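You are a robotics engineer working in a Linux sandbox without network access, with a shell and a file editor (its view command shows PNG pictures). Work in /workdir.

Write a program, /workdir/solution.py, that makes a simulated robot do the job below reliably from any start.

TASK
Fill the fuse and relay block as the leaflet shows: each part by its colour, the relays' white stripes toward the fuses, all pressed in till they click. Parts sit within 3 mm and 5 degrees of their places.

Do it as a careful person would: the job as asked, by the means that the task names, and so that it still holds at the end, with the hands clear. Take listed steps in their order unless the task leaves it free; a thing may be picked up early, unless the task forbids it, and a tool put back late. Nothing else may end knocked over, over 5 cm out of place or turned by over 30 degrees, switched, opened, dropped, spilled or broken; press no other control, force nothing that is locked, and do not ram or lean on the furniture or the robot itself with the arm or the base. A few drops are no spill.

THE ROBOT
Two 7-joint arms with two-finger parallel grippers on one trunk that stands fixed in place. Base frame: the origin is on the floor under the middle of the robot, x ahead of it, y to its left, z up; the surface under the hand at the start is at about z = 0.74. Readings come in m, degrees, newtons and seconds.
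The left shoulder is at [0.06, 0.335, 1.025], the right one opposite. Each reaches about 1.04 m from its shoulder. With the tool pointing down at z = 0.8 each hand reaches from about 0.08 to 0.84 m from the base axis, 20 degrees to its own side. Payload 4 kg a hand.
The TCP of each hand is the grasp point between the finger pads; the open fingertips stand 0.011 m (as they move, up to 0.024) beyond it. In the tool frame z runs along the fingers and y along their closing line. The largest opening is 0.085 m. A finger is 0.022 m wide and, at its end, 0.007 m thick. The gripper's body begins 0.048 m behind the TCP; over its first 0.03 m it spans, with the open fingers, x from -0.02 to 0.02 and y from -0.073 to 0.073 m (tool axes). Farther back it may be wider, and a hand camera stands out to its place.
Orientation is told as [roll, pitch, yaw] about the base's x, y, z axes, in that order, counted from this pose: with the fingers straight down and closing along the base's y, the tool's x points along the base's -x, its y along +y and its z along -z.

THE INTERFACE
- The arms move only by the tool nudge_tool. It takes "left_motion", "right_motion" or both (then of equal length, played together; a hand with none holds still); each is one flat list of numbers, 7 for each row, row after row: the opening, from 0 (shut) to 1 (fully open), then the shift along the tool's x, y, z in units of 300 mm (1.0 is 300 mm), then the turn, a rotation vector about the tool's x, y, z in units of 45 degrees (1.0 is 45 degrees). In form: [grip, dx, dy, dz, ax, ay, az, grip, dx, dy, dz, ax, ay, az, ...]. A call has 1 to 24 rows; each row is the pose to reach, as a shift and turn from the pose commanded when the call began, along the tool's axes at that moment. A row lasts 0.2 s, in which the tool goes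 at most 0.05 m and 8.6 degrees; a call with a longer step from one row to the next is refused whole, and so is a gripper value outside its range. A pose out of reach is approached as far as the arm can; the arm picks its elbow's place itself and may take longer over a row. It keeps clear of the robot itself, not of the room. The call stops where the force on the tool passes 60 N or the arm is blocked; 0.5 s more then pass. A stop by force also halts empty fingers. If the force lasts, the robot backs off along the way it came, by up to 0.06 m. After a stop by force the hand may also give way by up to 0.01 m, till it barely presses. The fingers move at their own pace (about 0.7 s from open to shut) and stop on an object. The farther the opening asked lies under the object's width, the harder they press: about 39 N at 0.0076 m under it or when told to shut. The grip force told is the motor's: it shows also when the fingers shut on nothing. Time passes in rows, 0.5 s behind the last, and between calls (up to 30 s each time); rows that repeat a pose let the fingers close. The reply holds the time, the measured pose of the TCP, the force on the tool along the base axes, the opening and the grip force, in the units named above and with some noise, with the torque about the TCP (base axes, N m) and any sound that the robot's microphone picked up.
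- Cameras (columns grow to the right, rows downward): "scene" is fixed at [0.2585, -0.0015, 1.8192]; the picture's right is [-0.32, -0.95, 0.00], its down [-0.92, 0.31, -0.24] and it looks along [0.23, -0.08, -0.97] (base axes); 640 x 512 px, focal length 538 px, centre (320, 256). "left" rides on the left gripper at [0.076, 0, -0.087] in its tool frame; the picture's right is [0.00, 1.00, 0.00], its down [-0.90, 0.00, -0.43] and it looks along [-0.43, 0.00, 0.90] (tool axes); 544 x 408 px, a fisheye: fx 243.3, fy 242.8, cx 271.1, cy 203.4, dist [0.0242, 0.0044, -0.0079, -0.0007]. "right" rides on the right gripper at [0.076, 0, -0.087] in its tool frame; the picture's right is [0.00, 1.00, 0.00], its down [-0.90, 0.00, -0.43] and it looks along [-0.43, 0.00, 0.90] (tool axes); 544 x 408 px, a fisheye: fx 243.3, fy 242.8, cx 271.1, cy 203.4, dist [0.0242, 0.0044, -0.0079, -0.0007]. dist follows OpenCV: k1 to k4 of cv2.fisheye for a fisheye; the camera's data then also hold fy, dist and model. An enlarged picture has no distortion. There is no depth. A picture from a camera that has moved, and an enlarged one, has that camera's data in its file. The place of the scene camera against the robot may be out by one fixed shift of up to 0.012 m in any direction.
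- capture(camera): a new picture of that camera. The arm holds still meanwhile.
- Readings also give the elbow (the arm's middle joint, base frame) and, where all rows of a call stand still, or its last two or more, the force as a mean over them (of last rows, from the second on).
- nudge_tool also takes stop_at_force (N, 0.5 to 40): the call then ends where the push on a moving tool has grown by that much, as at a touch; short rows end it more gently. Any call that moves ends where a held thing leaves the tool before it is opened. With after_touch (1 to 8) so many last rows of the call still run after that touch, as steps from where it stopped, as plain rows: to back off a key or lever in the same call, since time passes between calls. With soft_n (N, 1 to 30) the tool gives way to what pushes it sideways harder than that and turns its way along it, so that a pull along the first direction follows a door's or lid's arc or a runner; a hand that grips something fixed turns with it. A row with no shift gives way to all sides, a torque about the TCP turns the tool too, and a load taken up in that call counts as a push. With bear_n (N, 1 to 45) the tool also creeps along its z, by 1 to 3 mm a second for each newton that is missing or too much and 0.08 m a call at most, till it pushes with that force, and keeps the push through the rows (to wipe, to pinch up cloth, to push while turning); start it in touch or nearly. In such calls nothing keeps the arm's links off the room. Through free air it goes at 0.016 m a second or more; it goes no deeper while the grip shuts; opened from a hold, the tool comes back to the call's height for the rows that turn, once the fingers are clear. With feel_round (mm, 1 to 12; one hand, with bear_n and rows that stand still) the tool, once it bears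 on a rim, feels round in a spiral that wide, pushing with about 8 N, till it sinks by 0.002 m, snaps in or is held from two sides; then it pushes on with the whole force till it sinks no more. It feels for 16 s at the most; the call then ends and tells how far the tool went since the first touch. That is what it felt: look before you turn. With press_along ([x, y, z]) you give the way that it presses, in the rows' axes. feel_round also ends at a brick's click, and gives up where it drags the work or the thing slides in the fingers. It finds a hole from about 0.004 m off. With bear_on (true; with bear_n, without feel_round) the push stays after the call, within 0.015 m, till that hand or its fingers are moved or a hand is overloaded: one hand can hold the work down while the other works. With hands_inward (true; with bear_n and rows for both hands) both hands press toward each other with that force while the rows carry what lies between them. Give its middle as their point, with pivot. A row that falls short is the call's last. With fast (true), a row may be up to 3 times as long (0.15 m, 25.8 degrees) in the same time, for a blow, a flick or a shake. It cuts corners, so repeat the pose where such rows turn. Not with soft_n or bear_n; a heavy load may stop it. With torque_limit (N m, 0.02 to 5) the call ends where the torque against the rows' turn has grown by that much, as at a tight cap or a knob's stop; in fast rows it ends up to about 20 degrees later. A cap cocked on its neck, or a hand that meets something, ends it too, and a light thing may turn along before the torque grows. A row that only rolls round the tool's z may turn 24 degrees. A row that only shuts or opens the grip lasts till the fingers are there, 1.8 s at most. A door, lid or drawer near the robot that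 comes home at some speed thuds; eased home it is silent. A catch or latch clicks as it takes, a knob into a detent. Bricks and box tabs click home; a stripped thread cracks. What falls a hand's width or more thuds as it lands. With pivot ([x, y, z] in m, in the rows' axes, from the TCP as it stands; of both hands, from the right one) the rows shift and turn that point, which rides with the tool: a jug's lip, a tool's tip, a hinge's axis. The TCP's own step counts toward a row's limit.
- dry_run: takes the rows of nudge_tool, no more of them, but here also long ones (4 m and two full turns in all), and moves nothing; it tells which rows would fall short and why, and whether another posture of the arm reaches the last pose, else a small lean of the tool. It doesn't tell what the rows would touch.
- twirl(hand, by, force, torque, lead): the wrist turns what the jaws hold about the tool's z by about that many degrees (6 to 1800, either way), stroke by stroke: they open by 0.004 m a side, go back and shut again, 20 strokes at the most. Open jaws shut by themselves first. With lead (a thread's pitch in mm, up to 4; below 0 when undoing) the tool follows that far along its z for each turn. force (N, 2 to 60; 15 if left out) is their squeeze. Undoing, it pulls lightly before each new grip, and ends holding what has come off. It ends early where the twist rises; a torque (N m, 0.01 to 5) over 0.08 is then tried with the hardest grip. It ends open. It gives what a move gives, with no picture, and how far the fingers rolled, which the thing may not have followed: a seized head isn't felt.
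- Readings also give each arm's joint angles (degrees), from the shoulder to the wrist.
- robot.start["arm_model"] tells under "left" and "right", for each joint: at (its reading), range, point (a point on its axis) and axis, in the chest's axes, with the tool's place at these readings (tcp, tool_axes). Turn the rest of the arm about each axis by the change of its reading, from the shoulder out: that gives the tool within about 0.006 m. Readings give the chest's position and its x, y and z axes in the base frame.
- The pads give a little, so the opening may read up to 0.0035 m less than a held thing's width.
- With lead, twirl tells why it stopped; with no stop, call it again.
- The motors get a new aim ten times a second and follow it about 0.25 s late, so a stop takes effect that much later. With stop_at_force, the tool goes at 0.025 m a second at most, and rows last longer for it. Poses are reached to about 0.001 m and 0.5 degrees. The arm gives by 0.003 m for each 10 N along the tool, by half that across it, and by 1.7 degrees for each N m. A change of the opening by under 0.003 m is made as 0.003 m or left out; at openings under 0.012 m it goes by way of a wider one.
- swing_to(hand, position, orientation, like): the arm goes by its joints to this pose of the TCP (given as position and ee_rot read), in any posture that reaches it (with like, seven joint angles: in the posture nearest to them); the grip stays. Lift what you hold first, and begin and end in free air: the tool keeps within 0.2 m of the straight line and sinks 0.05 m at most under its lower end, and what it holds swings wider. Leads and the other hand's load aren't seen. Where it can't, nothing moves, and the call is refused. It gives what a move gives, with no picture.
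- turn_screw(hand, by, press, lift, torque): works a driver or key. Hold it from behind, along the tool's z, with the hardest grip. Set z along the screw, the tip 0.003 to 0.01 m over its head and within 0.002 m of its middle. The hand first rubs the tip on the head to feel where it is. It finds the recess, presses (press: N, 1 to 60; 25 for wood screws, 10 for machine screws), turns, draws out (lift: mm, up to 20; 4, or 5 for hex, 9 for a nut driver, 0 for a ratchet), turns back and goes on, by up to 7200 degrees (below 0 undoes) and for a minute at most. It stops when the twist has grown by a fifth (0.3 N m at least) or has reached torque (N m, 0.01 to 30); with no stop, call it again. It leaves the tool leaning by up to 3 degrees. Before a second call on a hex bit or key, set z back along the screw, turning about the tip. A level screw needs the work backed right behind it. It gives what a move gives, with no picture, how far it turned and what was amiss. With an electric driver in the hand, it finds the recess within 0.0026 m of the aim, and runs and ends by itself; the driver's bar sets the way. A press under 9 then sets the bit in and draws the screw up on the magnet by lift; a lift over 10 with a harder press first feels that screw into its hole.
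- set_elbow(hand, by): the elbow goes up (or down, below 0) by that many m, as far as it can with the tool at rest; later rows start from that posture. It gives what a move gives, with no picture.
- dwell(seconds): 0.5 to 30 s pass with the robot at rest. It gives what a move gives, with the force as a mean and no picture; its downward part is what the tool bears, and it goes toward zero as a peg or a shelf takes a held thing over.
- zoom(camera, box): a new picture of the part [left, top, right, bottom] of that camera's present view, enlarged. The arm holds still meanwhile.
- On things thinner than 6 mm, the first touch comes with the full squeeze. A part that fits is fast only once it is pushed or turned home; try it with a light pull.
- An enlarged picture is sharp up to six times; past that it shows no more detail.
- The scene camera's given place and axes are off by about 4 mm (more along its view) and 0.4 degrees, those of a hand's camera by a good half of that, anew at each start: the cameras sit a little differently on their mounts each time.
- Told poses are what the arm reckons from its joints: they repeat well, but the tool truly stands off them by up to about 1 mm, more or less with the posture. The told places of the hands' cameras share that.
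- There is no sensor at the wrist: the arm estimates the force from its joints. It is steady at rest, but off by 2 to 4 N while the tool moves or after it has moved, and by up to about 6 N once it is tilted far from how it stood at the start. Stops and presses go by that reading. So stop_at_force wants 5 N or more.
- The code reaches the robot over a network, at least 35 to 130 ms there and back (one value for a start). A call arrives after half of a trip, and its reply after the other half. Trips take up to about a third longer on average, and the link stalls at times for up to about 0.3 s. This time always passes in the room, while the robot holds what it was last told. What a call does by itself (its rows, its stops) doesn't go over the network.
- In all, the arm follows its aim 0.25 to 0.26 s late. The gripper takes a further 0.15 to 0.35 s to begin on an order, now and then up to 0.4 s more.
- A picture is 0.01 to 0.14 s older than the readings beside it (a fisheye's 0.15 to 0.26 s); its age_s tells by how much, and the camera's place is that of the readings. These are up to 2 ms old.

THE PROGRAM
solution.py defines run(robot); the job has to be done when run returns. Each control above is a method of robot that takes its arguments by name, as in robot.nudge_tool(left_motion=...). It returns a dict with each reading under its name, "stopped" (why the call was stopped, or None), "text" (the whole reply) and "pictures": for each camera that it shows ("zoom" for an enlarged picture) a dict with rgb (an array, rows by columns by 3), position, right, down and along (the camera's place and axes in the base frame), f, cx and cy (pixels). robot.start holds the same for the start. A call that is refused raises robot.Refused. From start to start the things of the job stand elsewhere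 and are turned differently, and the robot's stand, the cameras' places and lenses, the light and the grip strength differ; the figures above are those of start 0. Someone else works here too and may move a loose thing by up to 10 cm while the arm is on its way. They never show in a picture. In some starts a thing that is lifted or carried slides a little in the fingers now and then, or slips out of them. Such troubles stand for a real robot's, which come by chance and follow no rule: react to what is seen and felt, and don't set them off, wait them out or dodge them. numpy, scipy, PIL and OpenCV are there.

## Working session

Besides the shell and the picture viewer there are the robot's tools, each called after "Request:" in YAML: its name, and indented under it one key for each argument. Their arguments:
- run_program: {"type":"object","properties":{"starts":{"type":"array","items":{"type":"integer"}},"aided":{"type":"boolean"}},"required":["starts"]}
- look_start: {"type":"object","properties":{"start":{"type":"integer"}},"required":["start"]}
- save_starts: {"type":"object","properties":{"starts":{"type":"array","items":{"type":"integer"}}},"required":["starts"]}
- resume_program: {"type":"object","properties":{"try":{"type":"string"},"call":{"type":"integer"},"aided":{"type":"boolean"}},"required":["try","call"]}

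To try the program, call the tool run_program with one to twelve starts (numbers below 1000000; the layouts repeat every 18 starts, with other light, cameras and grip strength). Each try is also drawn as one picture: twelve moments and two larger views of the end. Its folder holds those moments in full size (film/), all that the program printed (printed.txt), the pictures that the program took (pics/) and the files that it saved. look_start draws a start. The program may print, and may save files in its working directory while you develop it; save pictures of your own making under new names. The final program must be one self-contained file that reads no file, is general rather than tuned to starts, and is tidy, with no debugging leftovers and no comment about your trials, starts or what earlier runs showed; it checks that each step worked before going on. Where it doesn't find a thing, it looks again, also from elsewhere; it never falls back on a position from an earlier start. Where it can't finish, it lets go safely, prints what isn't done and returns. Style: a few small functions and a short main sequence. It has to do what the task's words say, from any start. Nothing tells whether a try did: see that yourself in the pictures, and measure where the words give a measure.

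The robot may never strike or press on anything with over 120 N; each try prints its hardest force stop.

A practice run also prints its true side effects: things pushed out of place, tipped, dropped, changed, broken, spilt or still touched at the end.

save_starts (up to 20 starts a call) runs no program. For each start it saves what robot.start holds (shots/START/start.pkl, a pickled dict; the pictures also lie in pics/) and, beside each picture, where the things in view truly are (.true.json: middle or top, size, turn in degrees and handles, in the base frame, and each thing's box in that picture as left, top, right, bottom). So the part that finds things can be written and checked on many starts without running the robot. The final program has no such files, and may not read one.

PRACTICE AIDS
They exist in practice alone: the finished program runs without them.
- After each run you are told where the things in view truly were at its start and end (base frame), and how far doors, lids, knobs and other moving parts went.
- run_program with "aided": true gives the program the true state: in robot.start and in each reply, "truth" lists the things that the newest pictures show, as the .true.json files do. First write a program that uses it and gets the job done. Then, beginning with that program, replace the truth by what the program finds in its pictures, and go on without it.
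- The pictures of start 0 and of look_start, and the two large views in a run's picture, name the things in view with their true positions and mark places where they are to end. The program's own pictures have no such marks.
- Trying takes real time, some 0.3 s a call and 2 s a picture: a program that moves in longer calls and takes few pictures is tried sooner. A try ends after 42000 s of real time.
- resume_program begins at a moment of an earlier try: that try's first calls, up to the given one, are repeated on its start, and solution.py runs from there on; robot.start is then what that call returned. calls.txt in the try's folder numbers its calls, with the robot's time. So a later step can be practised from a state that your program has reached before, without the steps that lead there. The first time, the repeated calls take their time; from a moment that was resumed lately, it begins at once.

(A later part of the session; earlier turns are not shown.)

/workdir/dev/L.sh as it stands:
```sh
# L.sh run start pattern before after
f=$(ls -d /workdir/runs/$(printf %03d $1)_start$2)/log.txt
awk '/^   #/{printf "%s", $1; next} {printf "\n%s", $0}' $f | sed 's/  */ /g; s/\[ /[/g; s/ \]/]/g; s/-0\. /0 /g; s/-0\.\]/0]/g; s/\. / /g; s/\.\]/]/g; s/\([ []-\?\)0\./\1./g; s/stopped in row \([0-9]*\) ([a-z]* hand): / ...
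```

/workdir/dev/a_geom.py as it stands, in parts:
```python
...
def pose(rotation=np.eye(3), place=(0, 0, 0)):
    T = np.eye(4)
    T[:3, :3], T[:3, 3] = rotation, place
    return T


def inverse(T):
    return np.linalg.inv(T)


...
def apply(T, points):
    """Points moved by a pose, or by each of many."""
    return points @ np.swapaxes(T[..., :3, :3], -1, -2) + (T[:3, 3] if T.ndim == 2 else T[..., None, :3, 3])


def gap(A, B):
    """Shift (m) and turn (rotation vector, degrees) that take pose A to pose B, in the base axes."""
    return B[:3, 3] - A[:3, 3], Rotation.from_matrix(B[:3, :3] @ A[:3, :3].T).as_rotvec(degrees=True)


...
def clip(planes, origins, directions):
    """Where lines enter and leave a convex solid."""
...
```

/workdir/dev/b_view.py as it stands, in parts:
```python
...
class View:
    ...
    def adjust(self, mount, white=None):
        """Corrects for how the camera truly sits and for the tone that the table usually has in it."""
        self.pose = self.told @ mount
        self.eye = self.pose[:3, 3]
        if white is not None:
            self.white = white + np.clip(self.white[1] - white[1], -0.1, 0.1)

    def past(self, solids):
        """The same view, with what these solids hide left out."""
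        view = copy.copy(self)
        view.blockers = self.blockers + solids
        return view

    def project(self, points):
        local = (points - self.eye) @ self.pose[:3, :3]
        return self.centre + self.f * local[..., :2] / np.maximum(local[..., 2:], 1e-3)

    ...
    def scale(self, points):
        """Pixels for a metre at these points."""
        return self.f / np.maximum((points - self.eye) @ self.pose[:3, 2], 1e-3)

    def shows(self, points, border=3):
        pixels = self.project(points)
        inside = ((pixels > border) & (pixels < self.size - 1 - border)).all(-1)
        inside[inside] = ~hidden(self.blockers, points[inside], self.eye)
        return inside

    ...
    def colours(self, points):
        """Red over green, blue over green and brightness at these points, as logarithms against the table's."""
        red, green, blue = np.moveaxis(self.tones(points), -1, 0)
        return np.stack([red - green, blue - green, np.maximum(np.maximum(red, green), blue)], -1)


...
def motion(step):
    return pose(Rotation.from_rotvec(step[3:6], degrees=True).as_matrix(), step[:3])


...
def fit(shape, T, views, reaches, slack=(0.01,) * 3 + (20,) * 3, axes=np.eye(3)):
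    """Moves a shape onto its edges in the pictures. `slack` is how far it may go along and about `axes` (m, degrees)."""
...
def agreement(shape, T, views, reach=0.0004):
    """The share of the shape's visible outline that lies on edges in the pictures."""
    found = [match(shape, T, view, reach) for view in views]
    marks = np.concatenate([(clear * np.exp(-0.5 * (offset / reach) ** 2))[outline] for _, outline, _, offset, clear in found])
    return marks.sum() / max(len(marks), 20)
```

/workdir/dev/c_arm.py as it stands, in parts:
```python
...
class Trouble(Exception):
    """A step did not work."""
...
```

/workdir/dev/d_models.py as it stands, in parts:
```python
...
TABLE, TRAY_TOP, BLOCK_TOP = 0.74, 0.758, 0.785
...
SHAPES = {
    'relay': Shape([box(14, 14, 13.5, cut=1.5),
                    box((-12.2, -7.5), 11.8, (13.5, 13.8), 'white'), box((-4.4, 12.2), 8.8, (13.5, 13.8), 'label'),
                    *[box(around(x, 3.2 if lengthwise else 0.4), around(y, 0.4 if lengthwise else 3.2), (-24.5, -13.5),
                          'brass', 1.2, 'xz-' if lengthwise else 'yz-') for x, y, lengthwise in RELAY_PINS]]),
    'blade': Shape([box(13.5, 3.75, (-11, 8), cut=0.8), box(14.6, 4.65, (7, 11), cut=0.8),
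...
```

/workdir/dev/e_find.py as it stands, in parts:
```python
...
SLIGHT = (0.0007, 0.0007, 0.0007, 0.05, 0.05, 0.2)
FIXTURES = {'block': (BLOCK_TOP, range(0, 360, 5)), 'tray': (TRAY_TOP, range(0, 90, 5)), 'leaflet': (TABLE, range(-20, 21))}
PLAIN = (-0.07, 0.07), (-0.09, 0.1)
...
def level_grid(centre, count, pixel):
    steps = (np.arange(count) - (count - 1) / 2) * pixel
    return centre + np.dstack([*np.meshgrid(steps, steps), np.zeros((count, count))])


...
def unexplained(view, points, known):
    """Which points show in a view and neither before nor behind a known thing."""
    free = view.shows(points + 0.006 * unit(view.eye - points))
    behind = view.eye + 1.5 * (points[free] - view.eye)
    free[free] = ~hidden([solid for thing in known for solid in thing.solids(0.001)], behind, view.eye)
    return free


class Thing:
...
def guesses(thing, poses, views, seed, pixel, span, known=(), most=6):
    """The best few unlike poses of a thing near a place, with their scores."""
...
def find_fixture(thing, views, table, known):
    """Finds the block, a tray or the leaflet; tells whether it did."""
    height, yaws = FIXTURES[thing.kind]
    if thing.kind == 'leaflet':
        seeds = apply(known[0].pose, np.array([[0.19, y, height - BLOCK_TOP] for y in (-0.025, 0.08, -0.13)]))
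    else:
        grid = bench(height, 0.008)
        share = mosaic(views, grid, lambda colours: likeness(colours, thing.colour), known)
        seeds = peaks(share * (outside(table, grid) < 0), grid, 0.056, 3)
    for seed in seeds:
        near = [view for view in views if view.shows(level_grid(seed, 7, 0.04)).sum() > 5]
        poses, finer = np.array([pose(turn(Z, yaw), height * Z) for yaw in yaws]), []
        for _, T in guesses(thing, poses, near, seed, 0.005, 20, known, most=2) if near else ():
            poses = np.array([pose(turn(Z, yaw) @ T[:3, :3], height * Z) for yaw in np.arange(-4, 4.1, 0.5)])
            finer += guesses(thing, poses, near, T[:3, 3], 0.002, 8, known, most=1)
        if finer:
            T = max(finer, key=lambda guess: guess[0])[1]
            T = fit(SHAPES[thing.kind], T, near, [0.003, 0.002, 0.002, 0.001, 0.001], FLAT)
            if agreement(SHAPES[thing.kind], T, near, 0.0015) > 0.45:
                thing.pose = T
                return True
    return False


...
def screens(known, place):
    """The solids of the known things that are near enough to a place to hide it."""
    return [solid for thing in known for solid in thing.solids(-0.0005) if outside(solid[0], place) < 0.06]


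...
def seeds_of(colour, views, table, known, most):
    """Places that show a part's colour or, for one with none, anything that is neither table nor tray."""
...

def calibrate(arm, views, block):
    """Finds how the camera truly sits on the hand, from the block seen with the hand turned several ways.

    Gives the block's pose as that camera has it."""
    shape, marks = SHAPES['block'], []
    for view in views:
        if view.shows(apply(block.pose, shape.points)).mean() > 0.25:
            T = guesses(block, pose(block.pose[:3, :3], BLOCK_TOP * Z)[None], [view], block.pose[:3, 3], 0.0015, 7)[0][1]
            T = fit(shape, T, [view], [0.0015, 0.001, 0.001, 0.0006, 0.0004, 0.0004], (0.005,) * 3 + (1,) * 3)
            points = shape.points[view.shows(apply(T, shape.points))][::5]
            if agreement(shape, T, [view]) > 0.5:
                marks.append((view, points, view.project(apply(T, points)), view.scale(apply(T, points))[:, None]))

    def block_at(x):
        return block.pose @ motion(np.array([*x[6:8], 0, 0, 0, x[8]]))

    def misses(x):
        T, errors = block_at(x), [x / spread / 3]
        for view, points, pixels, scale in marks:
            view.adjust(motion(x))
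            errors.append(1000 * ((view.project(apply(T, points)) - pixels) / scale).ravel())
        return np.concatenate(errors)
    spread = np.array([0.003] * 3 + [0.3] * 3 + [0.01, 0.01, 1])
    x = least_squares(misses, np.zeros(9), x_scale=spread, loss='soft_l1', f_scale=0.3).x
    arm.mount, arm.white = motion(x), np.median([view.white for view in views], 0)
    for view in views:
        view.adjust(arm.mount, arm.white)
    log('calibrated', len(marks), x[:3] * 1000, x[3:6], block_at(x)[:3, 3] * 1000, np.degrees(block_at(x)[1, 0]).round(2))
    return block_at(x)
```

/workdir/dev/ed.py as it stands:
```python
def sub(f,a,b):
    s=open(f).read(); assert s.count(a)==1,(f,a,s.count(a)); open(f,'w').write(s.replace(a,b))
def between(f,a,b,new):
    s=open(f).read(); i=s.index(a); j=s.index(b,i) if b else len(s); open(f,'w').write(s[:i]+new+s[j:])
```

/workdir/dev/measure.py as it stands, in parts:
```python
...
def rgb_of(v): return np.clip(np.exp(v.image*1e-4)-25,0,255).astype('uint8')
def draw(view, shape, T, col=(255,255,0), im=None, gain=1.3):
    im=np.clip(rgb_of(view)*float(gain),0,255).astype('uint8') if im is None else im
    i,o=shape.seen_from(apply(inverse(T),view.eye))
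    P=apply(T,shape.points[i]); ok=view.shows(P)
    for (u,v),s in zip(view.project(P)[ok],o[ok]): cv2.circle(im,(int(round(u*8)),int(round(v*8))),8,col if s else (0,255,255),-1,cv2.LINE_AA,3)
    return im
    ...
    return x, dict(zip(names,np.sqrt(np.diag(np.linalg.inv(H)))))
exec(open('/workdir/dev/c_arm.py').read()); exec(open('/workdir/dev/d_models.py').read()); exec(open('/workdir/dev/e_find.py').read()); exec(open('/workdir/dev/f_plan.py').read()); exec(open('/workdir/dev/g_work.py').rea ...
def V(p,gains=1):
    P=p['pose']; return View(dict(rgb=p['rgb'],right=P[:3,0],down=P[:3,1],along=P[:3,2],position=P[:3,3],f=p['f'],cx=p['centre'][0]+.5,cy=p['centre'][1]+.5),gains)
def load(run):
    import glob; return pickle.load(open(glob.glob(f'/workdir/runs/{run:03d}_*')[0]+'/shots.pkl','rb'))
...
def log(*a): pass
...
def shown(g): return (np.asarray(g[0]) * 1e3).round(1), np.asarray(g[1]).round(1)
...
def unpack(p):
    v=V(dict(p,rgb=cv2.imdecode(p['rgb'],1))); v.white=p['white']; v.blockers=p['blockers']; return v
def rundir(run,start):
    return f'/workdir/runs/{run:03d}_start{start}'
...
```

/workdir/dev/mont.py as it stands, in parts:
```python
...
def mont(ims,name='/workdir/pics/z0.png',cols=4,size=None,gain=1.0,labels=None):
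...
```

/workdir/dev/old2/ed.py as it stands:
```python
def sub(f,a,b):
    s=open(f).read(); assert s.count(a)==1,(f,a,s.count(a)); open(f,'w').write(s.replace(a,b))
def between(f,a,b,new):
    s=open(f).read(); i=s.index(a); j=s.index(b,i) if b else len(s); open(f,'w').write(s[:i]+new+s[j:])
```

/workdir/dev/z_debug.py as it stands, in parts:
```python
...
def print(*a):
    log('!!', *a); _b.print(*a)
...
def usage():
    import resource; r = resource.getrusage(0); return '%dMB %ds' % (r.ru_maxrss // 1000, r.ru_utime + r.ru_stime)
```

View /workdir/pics/z0.png

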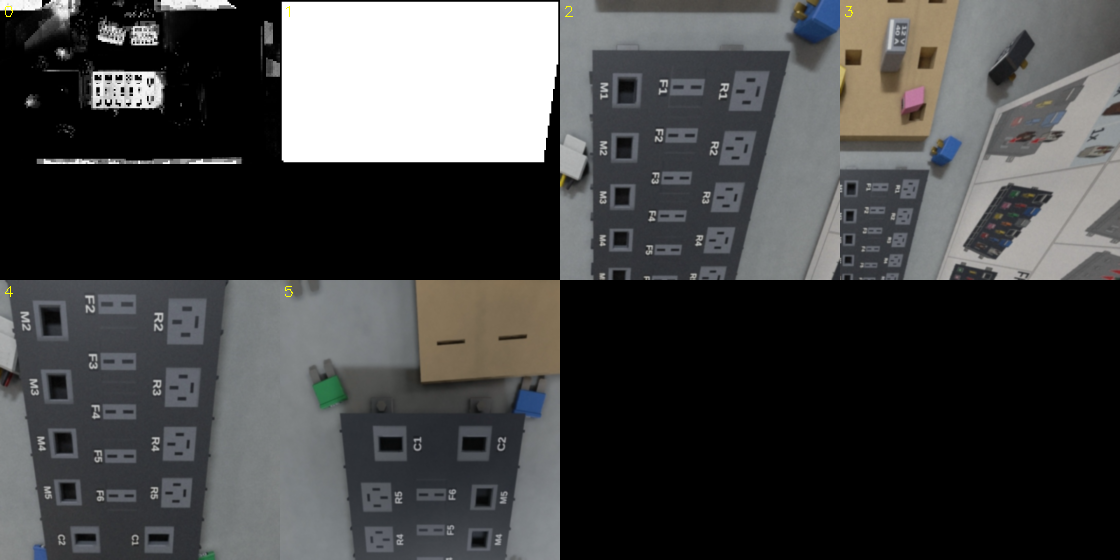

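```bash
cd /workdir/dev; W=170 bash L.sh 23 217 "^survey|^!!|^[0-9]+ [a-z]+ blade|calibr" 0 0 45; cat > t24.py <<'EOF'
from measure import *
d=pickle.load(open(rundir(23,217)+'/survey1.pkl','rb'))
vs=[unpack(p) for p in d['views']]; th=[Thing(*t[:3]) for t in d['things']]; P=np.array([0.798,-0.213,0.748])
ims=[]
for v in vs:
    if v.shows(P[None])[0]:
        u,w=v.project(P).astype(int); r=int(0.05*v.scale(P))
        ims.append(cv2.resize(np.pad(rgb_of(v),((r,r),(r,r),(0,0)))[w:w+2*r,u:u+2*r],(200,200))); print(v.eye,v.white,v.colours(P[None,None])[0,0],v.past(screens(th[:4],P)).shows(P[None]),unexplained(v,P[None]+0.006*Z,th[:4]))
mont(ims,cols=6)
print(th[3].pose)
print(np.array(seeds_of('red',vs,d['table'],th[:4],4)))
EOF
python t24.py
```

```text
calibrated 2 [-2.167 6.899 -6.752] [.948 1.273 .236] [584.5 144.766 784.981] -.02
calibrated 10 [-1.815 1.808 -4.837] [.013 .043 -.052] [585.27 144.21 784.981] -.03
survey missing ['red blade', 'yellow blade'] 256MB 177s [584.885 144.488 784.981] -.02
--
573 yellow blade 0 left y [6, 7] [.546 -.154 .769] [.585 .239 .796]
--
640 green blade 2 right x [9, 8] [.708 -.05 .744] [.41 0 .745]
--
!! no hold on the green blade
survey missing ['red blade', 'yellow blade'] 256MB 289s [584.885 144.488 784.981] -.02
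714 green blade 2 right z [6, 0] [.485 -.268 .745] [.41 0 .745]
--
!! the green blade is gone
survey missing ['red blade', 'green blade', 'yellow blade'] 256MB 381s [584.885 144.488 784.981] -.02
805 orange blade 3 right x [53, 38] [.484 -.322 .745] [.585 .125 .796]
--
905 blue blade 5 left y [1, 0] [.547 -.099 .769] [.585 .049 .796]
--
!! a blade is not found
survey missing ['red blade', 'green blade'] 256MB 465s [584.885 144.488 784.981] -.02
1025 yellow blade 4 right x [15, 0] [.819 -.146 .741] [.41 0 .745]
--
1066 yellow blade 4 right x [60, 30] [.818 -.15 .743] [.585 .087 .796]
--
!! the yellow blade does not find its socket
--
survey missing ['red blade'] 256MB 541s [584.885 144.488 784.981] -.02
1246 green blade 2 left x [14, 15] [.734 .011 .745] [.41 0 .745]
--
1319 green blade 2 right x [60, 30] [.41 0 .745] [.585 .163 .796]
--
!! the green blade is not home
survey missing ['red blade'] 256MB 626s [584.885 144.488 784.981] -.02
1493 green blade 2 left x [1, 0] [.584 .145 .79] [.41 0 .745]
--
1556 green blade 2 left x [60, 30] [.41 0 .745] [.585 .163 .796]
--
1625 yellow blade 4 right x [61, 30] [.372 -.138 .746] [.585 .087 .796]
--
!! the yellow blade does not find its socket
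survey missing ['red blade'] 256MB 707s [584.885 144.488 784.981] -.02
1788 yellow blade 4 right x [60, 30] [.373 -.13 .746] [.585 .087 .796]
--
!! the hand is not where it should be
--
survey missing ['red blade'] 256MB 777s [584.885 144.488 784.981] -.02
1914 yellow blade 4 right x [60, 30] [.373 -.14 .745] [.585 .087 .796]
--
!! a blade is not found
survey missing ['red blade'] 256MB 843s [584.885 144.488 784.981] -.02
!! a blade is not found
survey missing ['red blade'] 256MB 911s [584.885 144.488 784.981] -.02
!! a blade is not found
survey missing ['red blade'] 256MB 973s [584.885 144.488 784.981] -.02
--
!! Not done: the red blade in socket 2 of its row.
[ 0.683 -0.342  1.094] [5.184 5.189 5.192] [ 0.756 -0.016  0.069] [ True] [ True]
[ 0.454 -0.273  1.093] [5.123 5.128 5.131] [ 0.001 -0.029 -0.315] [ True] [False]
[ 0.454 -0.273  1.093] [5.186 5.191 5.194] [ 0.055 -0.01  -0.29 ] [ True] [ True]
[ 0.652 -0.2    1.093] [5.118 5.123 5.127] [ 0.729 -0.037 -0.061] [ True] [ True]
[ 0.504 -0.132  1.094] [5.083 5.088 5.091] [ 0.129 -0.016 -0.398] [ True] [ True]
[[ 0.996 -0.091  0.     0.779]
 [ 0.091  0.996 -0.     0.145]
 [ 0.     0.     1.     0.74 ]
 [ 0.     0.     0.     1.   ]]
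[[ 0.784 -0.205  0.754]
 [ 0.487 -0.154  0.754]
 [ 0.709  0.533  0.754]
 [ 0.718  0.239  0.754]]
```

View /workdir/pics/z0.png

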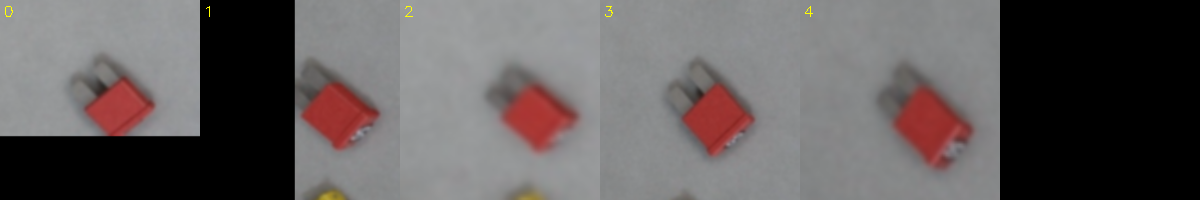

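```bash
cd /workdir/dev
grep -h calibrated ../runs/0{17,19,20,23}_*/log.txt | sed 's/  */ /g' | cut -c11-80 | sort -n | awk '{printf "%s |", $0; if (NR%2==0) print ""}' | head -50
cat > t25.py <<'EOF'
from measure import *
import re,sys
def raw(run,start):
    d=pickle.load(open(rundir(run,start)+'/survey1.pkl','rb'))
    L=[l for l in open(rundir(run,start)+'/log.txt') if l.startswith('calibrated')][:2]
    M=[np.array(re.findall(r'-?\d+\.\d*(?:e-?\d+)?',l)[:6],float)*([1e-3]*3+[1]*3) for l in L][::-1]
    low=[i for i,p in enumerate(d['views']) if p['pose'][2,3]<1.06]; n=low[3]+1; seen=[]
    for x,ps in zip(M,(d['views'][:n],d['views'][n:])):
        vs=[]
        for p in ps:
            v=V(dict(p,rgb=cv2.imdecode(p['rgb'],1),pose=p['pose']@inverse(motion(x)))); v.blockers=p['blockers']; vs.append(v)
        seen.append(vs)
    return seen,d,M
if __name__=='__main__':
    seen,d,M=raw(23,217); b=Thing('block','black'); tour=seen[0][:-4]+seen[1][:-4]
    find_fixture(b,tour,d['table'],[]); print(b.pose[:3,3]); shape=SHAPES['block']; ims=[]
    for view in seen[1]:
        sh=view.shows(apply(b.pose,shape.points)).mean()
        if sh>0.25:
            T0=guesses(b,pose(b.pose[:3,:3],BLOCK_TOP*Z)[None],[view],b.pose[:3,3],0.0015,7)[0][1]
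            T=fit(shape,T0,[view],[0.0015,0.001,0.001,0.0006,0.0004,0.0004],(0.005,)*3+(1,)*3)
            print(view.eye,round(sh,2),round(view.scale(T[:3,3])),(T0-b.pose)[:2,3]*1e3,*shown(gap(T0,T)),[round(agreement(shape,T,[view],r),2) for r in (0.0004,0.0008)])
            ims.append(draw(view,shape,T))
    mont(ims[-6:],cols=3,size=380)
EOF
python t25.py
```

```text
 2 [-2.167 6.899 -6.752] [0.948 1.273 0.236] [584.5 144.766 784.981] - | 2 [3.957 0.404 1.29 ] [-0.189 -0.204 -0.024] [585.172 48.195 785.011] |
 3 [ 2.639 2.159 -1.048] [ 0.027 -0.15 -0.014] [584.741 -1.793 784.995 | 5 [ 0. -0.001 0.002] [-0.222 -0.083 0.322] |
 5 [ 0.002 -0.001 -0.002] [ 0.081 0.01 -0.18 ] | 5 [ 1.353 -0.291 -1.149] [ 0.201 -0.078 -0.404] [634.835 94.407 785.0 |
 5 [ 1.887 1.145 -4.495] [ 0.157 0.208 -0.063] [585.283 94.678 785.009 | 5 [ 2.026 -1.583 1.307] [0.042 0.354 0.202] [585.428 -2.09 784.995] - |
 5 [ 2.779 -0.076 -2.441] [ 0.238 -0.1 -0.24 ] [584.75 94.079 785.007] | 5 [-0. -0.001 0.001] [ 0.023 0.071 -0.027] |
 5 [-0.001 -0.001 -0.002] [-0.299 0.129 -0.026] | 5 [-0.001 0.001 0. ] [-0.004 0.204 -0.063] |
 5 [-0.307 0.902 1.158] [ 0.02 0.244 -0.249] [585.234 93.502 784.999]  | 5 [-0.755 1.503 1.65 ] [-0.361 -0.245 0.039] [584.732 -55.896 785.025 |
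 5 [-0.946 1.129 2.117] [ 0.076 0.206 -0.23 ] [585.451 -56.578 784.997 | 5 [-0.951 1.821 -1.422] [-0.256 -0.474 0.309] [585.575 -55.165 784.99 |
 5 [0.592 0.649 4.71 ] [-0.009 -0.104 -0.296] [585.019 143.467 784.986 | 5 [3.101 0.752 1.079] [-0.055 -0.192 0.138] [585.424 93.849 785.008]  |
 5 [3.523 0.343 1.386] [-0.216 -0.101 -0.074] [584.973 94.215 785.001] | 6 [ 1.272 -0.216 -1.996] [-0.289 -0.158 0.693] [585.897 -55.958 784.9 |
 6 [-0.87 1.805 -1.525] [0.118 0.365 0.311] [584.835 -56.577 785.017]  | 7 [ 0.001 0. -0.002] [-0.026 0.135 -0.085] |
 7 [ 0.575 1.056 -0.832] [ 0.094 0.258 -0.076] [584.588 44.7 784.99 ]  | 7 [ 1.187 -0.982 -0.604] [ 0.016 -0.12 -0.246] [584.479 43.199 785.00 |
 7 [ 1.575 0.209 -1.306] [ 0.342 0.243 -0.107] [584.815 43.904 785.006 | 7 [ 1.635 -0.268 1.148] [-0.122 -0.01 -0.226] [585.275 43.754 785.014 |
 7 [ 3.163 2.235 -1.214] [ 0.03 -0.265 0.08 ] [584.776 43.771 785.003] | 7 [3.016 0.132 0.242] [0.166 0.078 0.053] [585.43 44.297 785.004] 0.0 |
 7 [3.142 1.125 2.719] [ 0.1 0.129 -0.113] [585.873 47.782 785.011] 0. | 7 [4.466 0.15 1.294] [-0.259 -0.271 0.123] [585.059 93.981 785.001] - |
 8 [ 0.002 -0.003 0.001] [ 0.142 -0.074 0.076] | 8 [ 0.002 0.001 -0.001] [ 0.33 -0.025 -0.122] |
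 8 [ 0.384 1.707 -3.47 ] [-0.011 0.174 0.128] [584.916 44.177 784.99 ] | 8 [ 0.679 -3.755 0.044] [-0.219 -0.21 0.366] [583.527 42.632 785.006] |
 8 [ 0.994 -0.513 1.583] [ 0.183 0.071 -0.299] [586.133 43.911 785.014 | 8 [ 1.993 -1.75 1.377] [0.015 0.371 0.182] [585.505 43.937 785.003] 0 |
 8 [ 2.131 0.479 -2.522] [0.07 0.142 0.157] [635.521 43.815 784.99 ] - | 8 [ 2.77 -0.721 0.821] [0.004 0.176 0.03 ] [635.548 43.656 784.995] - |
 8 [ 2.948 -0.429 -3.17 ] [-0.057 -0.135 -0.103] [632.969 43.6 784.989 | 8 [ 3.863 -0.854 6.367] [-0.193 0.287 -0.01 ] [635.035 44.315 784.994 |
 8 [-0.003 -0.001 0.001] [ 0.16 0.263 -0.053] | 8 [-0.257 -0.745 3.393] [ 0.028 0.063 -0.19 ] [637.029 43.643 785.006 |
 8 [-1.463 0.371 -3.536] [-0.097 0.091 -0.144] [584.968 43.555 785.004 | 8 [-1.671 -0.171 0.864] [-0.093 -0.017 0.018] [634.987 43.435 785.001 |
 8 [-1.914 -0.026 1.878] [-0. 0.069 0.12 ] [585.334 43.333 785.006] -0 | 8 [0.002 0. 0.001] [-0.447 -0.125 0.031] |
 8 [2.659 0.879 2.957] [ 0.038 0.203 -0.035] [585.764 93.629 785.001]  | 9 [ 0. -0.003 -0.002] [ 0.002 -0.157 0.194] |
 9 [ 2.268 -2.096 -6.306] [-0.153 0.221 0.041] [634.512 44.129 785.001 | 9 [-0. -0.001 0. ] [0.122 0.088 0.192] |
 9 [-0. -0.002 0.004] [-0.115 -0.005 0.232] | 9 [-0.551 2.726 -1.847] [-0.36 -0.083 0.055] [635.32 42.826 784.99 ]  |
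 9 [-0.878 -0.873 -1.233] [-0.042 0.16 0.128] [634.815 43.305 784.989] | 9 [-1.259 1.308 -2.42 ] [ 0.157 -0.392 0.043] [635.724 43.696 785.006 |
 9 [-1.728 -2.166 -5.068] [ 0.022 -0.15 -0.005] [634.967 44.582 784.99 | 9 [-2.581 -2.525 -2.089] [0.051 0.184 0.295] [634.758 43.414 784.994] |
 10 [ 0.001 -0.002 -0.001] [-0.227 -0.008 0.277] | 10 [ 0.002 0.002 -0.003] [ 0.209 -0.19 -0.061] |
 10 [ 0.905 -2.355 1.507] [ 0.131 -0.189 0.353] [584.817 -56.069 785.0 | 10 [ 1.38 -1.431 -4.43 ] [-0.3 0.063 0.015] [583.634 -56.085 784.975] |
 10 [ 2.287 -0.369 2.113] [-0.187 -0.171 0.076] [585.476 93.792 785.00 | 10 [-0.001 -0.001 0.003] [-0.174 -0.07 0.002] |
 10 [-0.002 0.003 -0.003] [ 0.047 -0.038 0.161] | 10 [-0.119 -1.421 -0.612] [-0.289 -0.114 0.352] [585.884 -57.058 784. |
 10 [-0.955 -2.218 0.81 ] [ 0.231 -0.303 0.06 ] [584.889 94.042 785.00 | 10 [-1.561 0.134 -1.839] [0.32 0.015 0.043] [585.073 143.729 784.986] |
 10 [-1.578 1.723 0.45 ] [ 0.103 -0.062 -0.213] [584.455 -55.259 784.9 | 10 [-1.748 -1.059 1.832] [-0.091 0.214 0.047] [585.101 94.218 785.009 |
 10 [-1.815 1.808 -4.837] [ 0.013 0.043 -0.052] [585.27 144.21 784.981 | 10 [-2.153 1.698 -0.159] [-0.139 0.079 -0.331] [585.363 93.725 784.99 |
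 10 [0.002 0. 0.001] [-0.469 0.072 -0.38 ] | 10 [0.7 1.109 4.518] [-0.029 -0.073 -0.125] [585.096 -56.094 785.025] |
 10 [3.149 1.084 2.727] [ 0.062 0.124 -0.094] [585.916 93.577 785.001] | 11 [ 2.467 -3.519 2.851] [-0.033 0.166 0.044] [635.202 94.72 785.022] |
[0.587 0.144 0.785]
[ 0.601 -0.065  1.085] 0.31 1540 [3. 0.] [-0.2  3.1 -5.3] [ 1.6 -0.6  0. ] [np.float64(0.65), np.float64(0.81)]
[0.631 0.028 1.029] 0.68 2016 [-4.5  3. ] [-0.5  1.1 -4.5] [0.7 3.4 0.2] [np.float64(0.43), np.float64(0.55)]
[0.631 0.028 1.029] 0.68 2177 [-4.5  1.5] [-0.8  0.9 -3.1] [0.9 1.1 0.2] [np.float64(0.31), np.float64(0.47)]
[0.417 0.074 1.029] 0.55 2241 [-3.  -1.5] [ 0.6 -0.2 -4. ] [-0.5 -0.9 -0.1] [np.float64(0.37), np.float64(0.57)]
[0.417 0.074 1.029] 0.56 2494 [-3. -6.] [ 3.6  3.4 -7.1] [-0.8 -1.4 -0.5] [np.float64(0.61), np.float64(0.74)]
```

View /workdir/pics/z0.png

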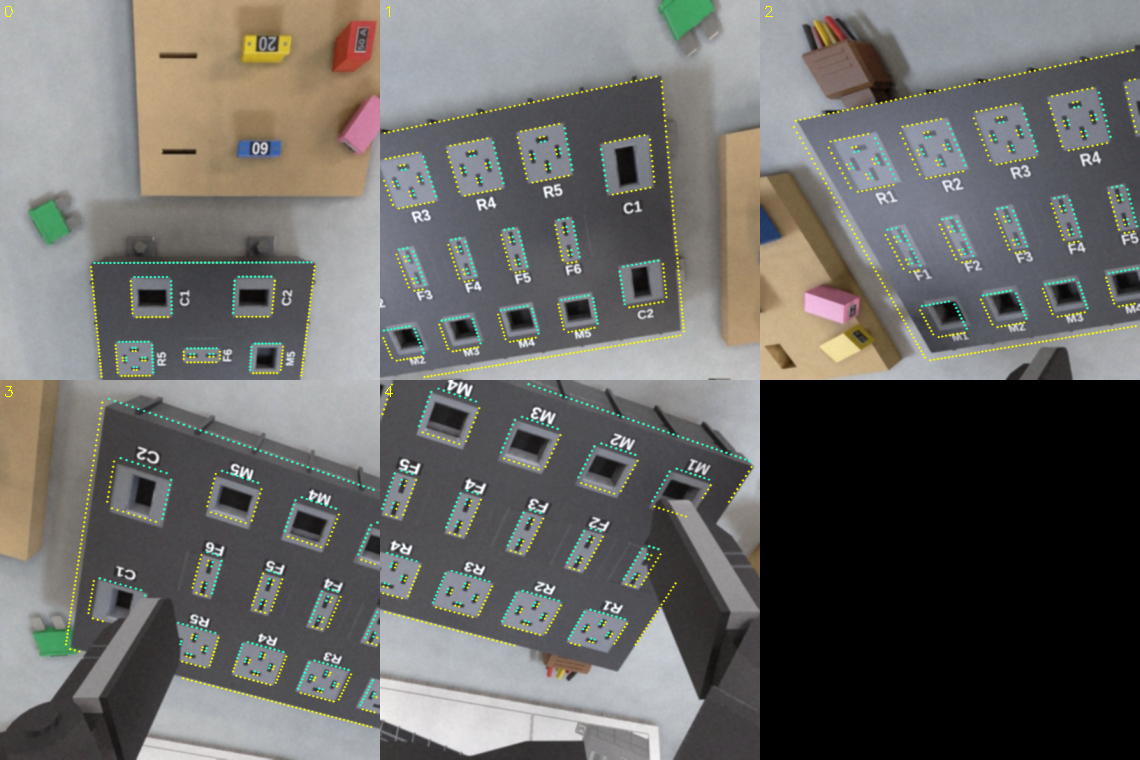

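```bash
cd /workdir/dev; python - <<'EOF'
from ed import *
between('e_find.py','def calibrate(arm, views, block):',None,'''def block_marks(views, T):
    """For each view that shows the block well: points of its face, the pixels where they show and the scale there."""
    shape, marks = SHAPES['block'], []
    levels = np.array([pose(T[:3, :3], height * Z) for height in BLOCK_TOP + np.linspace(-0.012, 0.012, 9)])
    for view in views:
        if view.shows(apply(T, shape.points)).mean() > 0.25:
            seen = guesses(Thing('block', 'black'), levels, [view], T[:3, 3], 0.0015, 9)[0][1]
            seen = fit(shape, seen, [view], [0.002, 0.0015, 0.001, 0.001, 0.0006, 0.0004, 0.0004], (0.005,) * 3 + (1,) * 3)
            points = shape.points[view.shows(apply(seen, shape.points))][::5]
            if agreement(shape, seen, [view]) > 0.6:
                marks.append((view, points, view.project(apply(seen, points)), view.scale(apply(seen, points))[:, None]))
    return marks


def calibrate(arm, views, block):
    """Finds how the camera truly sits on the hand, from the block seen with the hand turned several ways.

    Gives the block's pose as that camera has it."""
    def block_at(x):
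        return block.pose @ motion(np.array([*x[6:8], 0, 0, 0, x[8]]))

    def misses(x):
        T, errors = block_at(x), [x / spread / 3]
        for view, points, pixels, scale in marks:
            view.adjust(motion(x))
            errors.append(1000 * ((view.project(apply(T, points)) - pixels) / scale).ravel())
        return np.concatenate(errors)
    x, spread = np.zeros(9), np.array([0.003] * 3 + [0.3] * 3 + [0.01, 0.01, 1])
    white = np.median([view.white for view in views], 0)
    for _ in range(2):
        marks = block_marks(views, block_at(x))
        x = least_squares(misses, x, x_scale=spread, loss='soft_l1', f_scale=0.3).x
        for view in views:
            view.adjust(motion(x), white)
    log('calibrated', len(marks), x[:3] * 1000, x[3:6], block_at(x)[:3, 3] * 1000, np.degrees(block_at(x)[1, 0]).round(2), np.abs(misses(x)).mean().round(2))
    if len(marks) < 4 or np.abs(misses(x)).mean() > 0.5:
        raise Trouble('the pictures of the block do not agree')
    arm.mount, arm.white = motion(x), white
    return block_at(x)
''')
sub('e_find.py',"FIXTURES = {'block': (BLOCK_TOP, range(0, 360, 5)), 'tray': (TRAY_TOP, range(0, 90, 5)), 'leaflet': (TABLE, range(-20, 21))}",
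"""FIXTURES = {  # the height of the face that is sought, its yaws, and how far its origin may lie from a seed
    'block': (BLOCK_TOP, range(0, 360, 5), 0.18),
    'tray': (TRAY_TOP, range(0, 90, 5), 0.1),
    'leaflet': (TABLE, range(-20, 21), 0.1),
}""")
sub('e_find.py',"    height, yaws = FIXTURES[thing.kind]","    height, yaws, span = FIXTURES[thing.kind]")
sub('e_find.py',"seed, 0.005, 20, known, most=2)","seed, 0.005, round(span / 0.005), known, most=2)")
sub('e_find.py',"        near = [view for view in views if view.shows(level_grid(seed, 7, 0.04)).sum() > 5]","        near = [view for view in views if view.shows(level_grid(seed, 7, 0.04)).sum() > 5]")
EOF
cat > t26.py <<'EOF'
import measure
from t25 import *
import time,types
last=[None]
measure.log=lambda *a: last.__setitem__(0,a)
rng=np.random.default_rng(int(sys.argv[1]))
for rs in sys.argv[2:]:
    run,start=map(int,rs.split(':')); seen,d,M=raw(run,start); told=[[v.told for v in s] for s in seen]; ref=[None,None]
    for trial in range(3):
        E=[np.eye(4),np.eye(4)]
        if trial:
            for i in (0,1):
                want=motion(np.append(rng.normal(0,1,3).clip(-2,2)*[0.003,0.003,0.0]+[0,0,rng.choice([-.011,.011])],rng.normal(0,.45,3)))
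                E[i]=ref[i]@inverse(want)
        for s,t,e in zip(seen,told,E):
            for v,T in zip(s,t): v.told=T@e; v.adjust(np.eye(4))
        t0=time.time(); b=Thing('block','black'); ok=find_fixture(b,seen[0][:-4]+seen[1][:-4],d['table'],[]); out=[]
        if not ok: print(rs,'NO BLOCK'); continue
        for i in (0,1):
            arm=types.SimpleNamespace()
            try: T=calibrate(arm,seen[i],b)
            except Trouble: out.append(f'TROUBLE {last[0]}'); continue
            if not trial: ref[i]=arm.mount; out.append(f'{last[0][1]} {last[0][2].round(1)} {last[0][3].round(2)} {last[0][4][:2].round(1)} r{last[0][-1]}')
            else: g=shown(gap(ref[i],E[i]@arm.mount)); out.append(f'{last[0][1]} d{np.abs(g[0]).max()} {np.abs(g[1]).max()} r{last[0][-1]}')
        print(rs if not trial else '    ',*out,round(time.time()-t0),'s',usage() if 0 else '',sep=' | ',flush=True)
EOF
export OMP_NUM_THREADS=1 OPENBLAS_NUM_THREADS=1; (timeout 560 python t26.py 1 23:217 23:237 23:15 23:14 > /tmp/a.txt 2>&1 & timeout 560 python t26.py 2 23:220 23:225 23:226 23:102 > /tmp/b.txt 2>&1; wait); cat /tmp/a.txt /tmp/b.txt | sed 's/  */ /g'
```

```text
23:217 | 9 [-1.9 1.8 -4.8] [ 0.01 0.07 -0.05] [585.3 144.2] r0.11 | 5 [ 3.4 0.9 -10.7] [0.07 0.05 0.35] [585.9 143.8] r0.12 | 22 | s | 
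 | 9 d0.0 0.0 r0.11 | 5 d0.0 0.0 r0.12 | 20 | s | 
 | 9 d0.0 0.0 r0.11 | 5 d0.0 0.0 r0.12 | 23 | s | 
23:237 | 10 [2.8 0.9 3. ] [ 0.05 0.19 -0.05] [585.9 93.6] r0.14 | 5 [4.1 0.9 1.1] [-0.13 -0.23 0.27] [585.7 93.9] r0.08 | 21 | s | 
 | 10 d0.0 0.0 r0.14 | 5 d0.0 0.0 r0.08 | 21 | s | 
 | 10 d0.0 0.0 r0.14 | 5 d0.0 0.0 r0.08 | 20 | s | 
23:15 | 7 [-1.8 -0.1 1.9] [-0.01 0.04 0.12] [585.3 43.3] r0.13 | 6 [ 1.3 -0. -1.3] [ 0.3 0.3 -0.13] [584.8 43.9] r0.08 | 21 | s | 
 | 7 d0.0 0.0 r0.13 | 6 d0.0 0.0 r0.08 | 21 | s | 
23:15 NO BLOCK
23:14 | 9 [-1.7 -2.2 -5.1] [ 0.01 -0.15 0.01] [635. 44.6] r0.13 | 8 [ 2.8 -0.7 0.8] [-0. 0.18 0.02] [635.5 43.7] r0.07 | 21 | s | 
 | 9 d0.0 0.0 r0.13 | 8 d0.0 0.0 r0.07 | 22 | s | 
 | 9 d0.0 0.0 r0.13 | 8 d0.0 0.0 r0.07 | 20 | s | 
23:220 | 9 [ 2.3 -2.2 -6.3] [-0.16 0.22 0.05] [634.5 44.1] r0.14 | 8 [-1.7 -0.2 0.9] [-0.1 -0.02 0.01] [635. 43.4] r0.16 | 22 | s | 
23:220 NO BLOCK
 | 9 d0.0 0.0 r0.14 | 8 d0.0 0.0 r0.16 | 22 | s | 
23:225 | 9 [-2.6 -2.6 -2.1] [0.03 0.18 0.31] [634.8 43.4] r0.15 | 8 [ 3.4 -0.3 6.7] [-0.09 0.38 0.06] [634.9 44.4] r0.25 | 22 | s | 
 | 9 d0.0 0.0 r0.15 | 8 d0.0 0.0 r0.25 | 20 | s | 
23:225 NO BLOCK
23:226 | 6 [-0.7 1. 2.1] [ 0.06 0.16 -0.19] [585.5 -56.6] r0.09 | 9 [-0.2 -1.3 -0.6] [-0.26 -0.1 0.37] [585.9 -57.1] r0.25 | 20 | s | 
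 | 6 d0.0 0.0 r0.09 | 9 d0.0 0.0 r0.25 | 21 | s | 
 | 6 d0.0 0.0 r0.09 | 9 d0.0 0.0 r0.25 | 20 | s | 
23:102 | 8 [ 2. -1.8 1.3] [-0.01 0.38 0.19] [585.5 43.9] r0.11 | 7 [ 3.2 2.2 -1.2] [ 0.02 -0.26 0.08] [584.8 43.8] r0.1 | 21 | s | 
 | 8 d0.0 0.0 r0.11 | 7 d0.0 0.0 r0.1 | 21 | s | 
 | 8 d0.0 0.0 r0.11 | 7 d0.0 0.0 r0.1 | 20 | s | 
```

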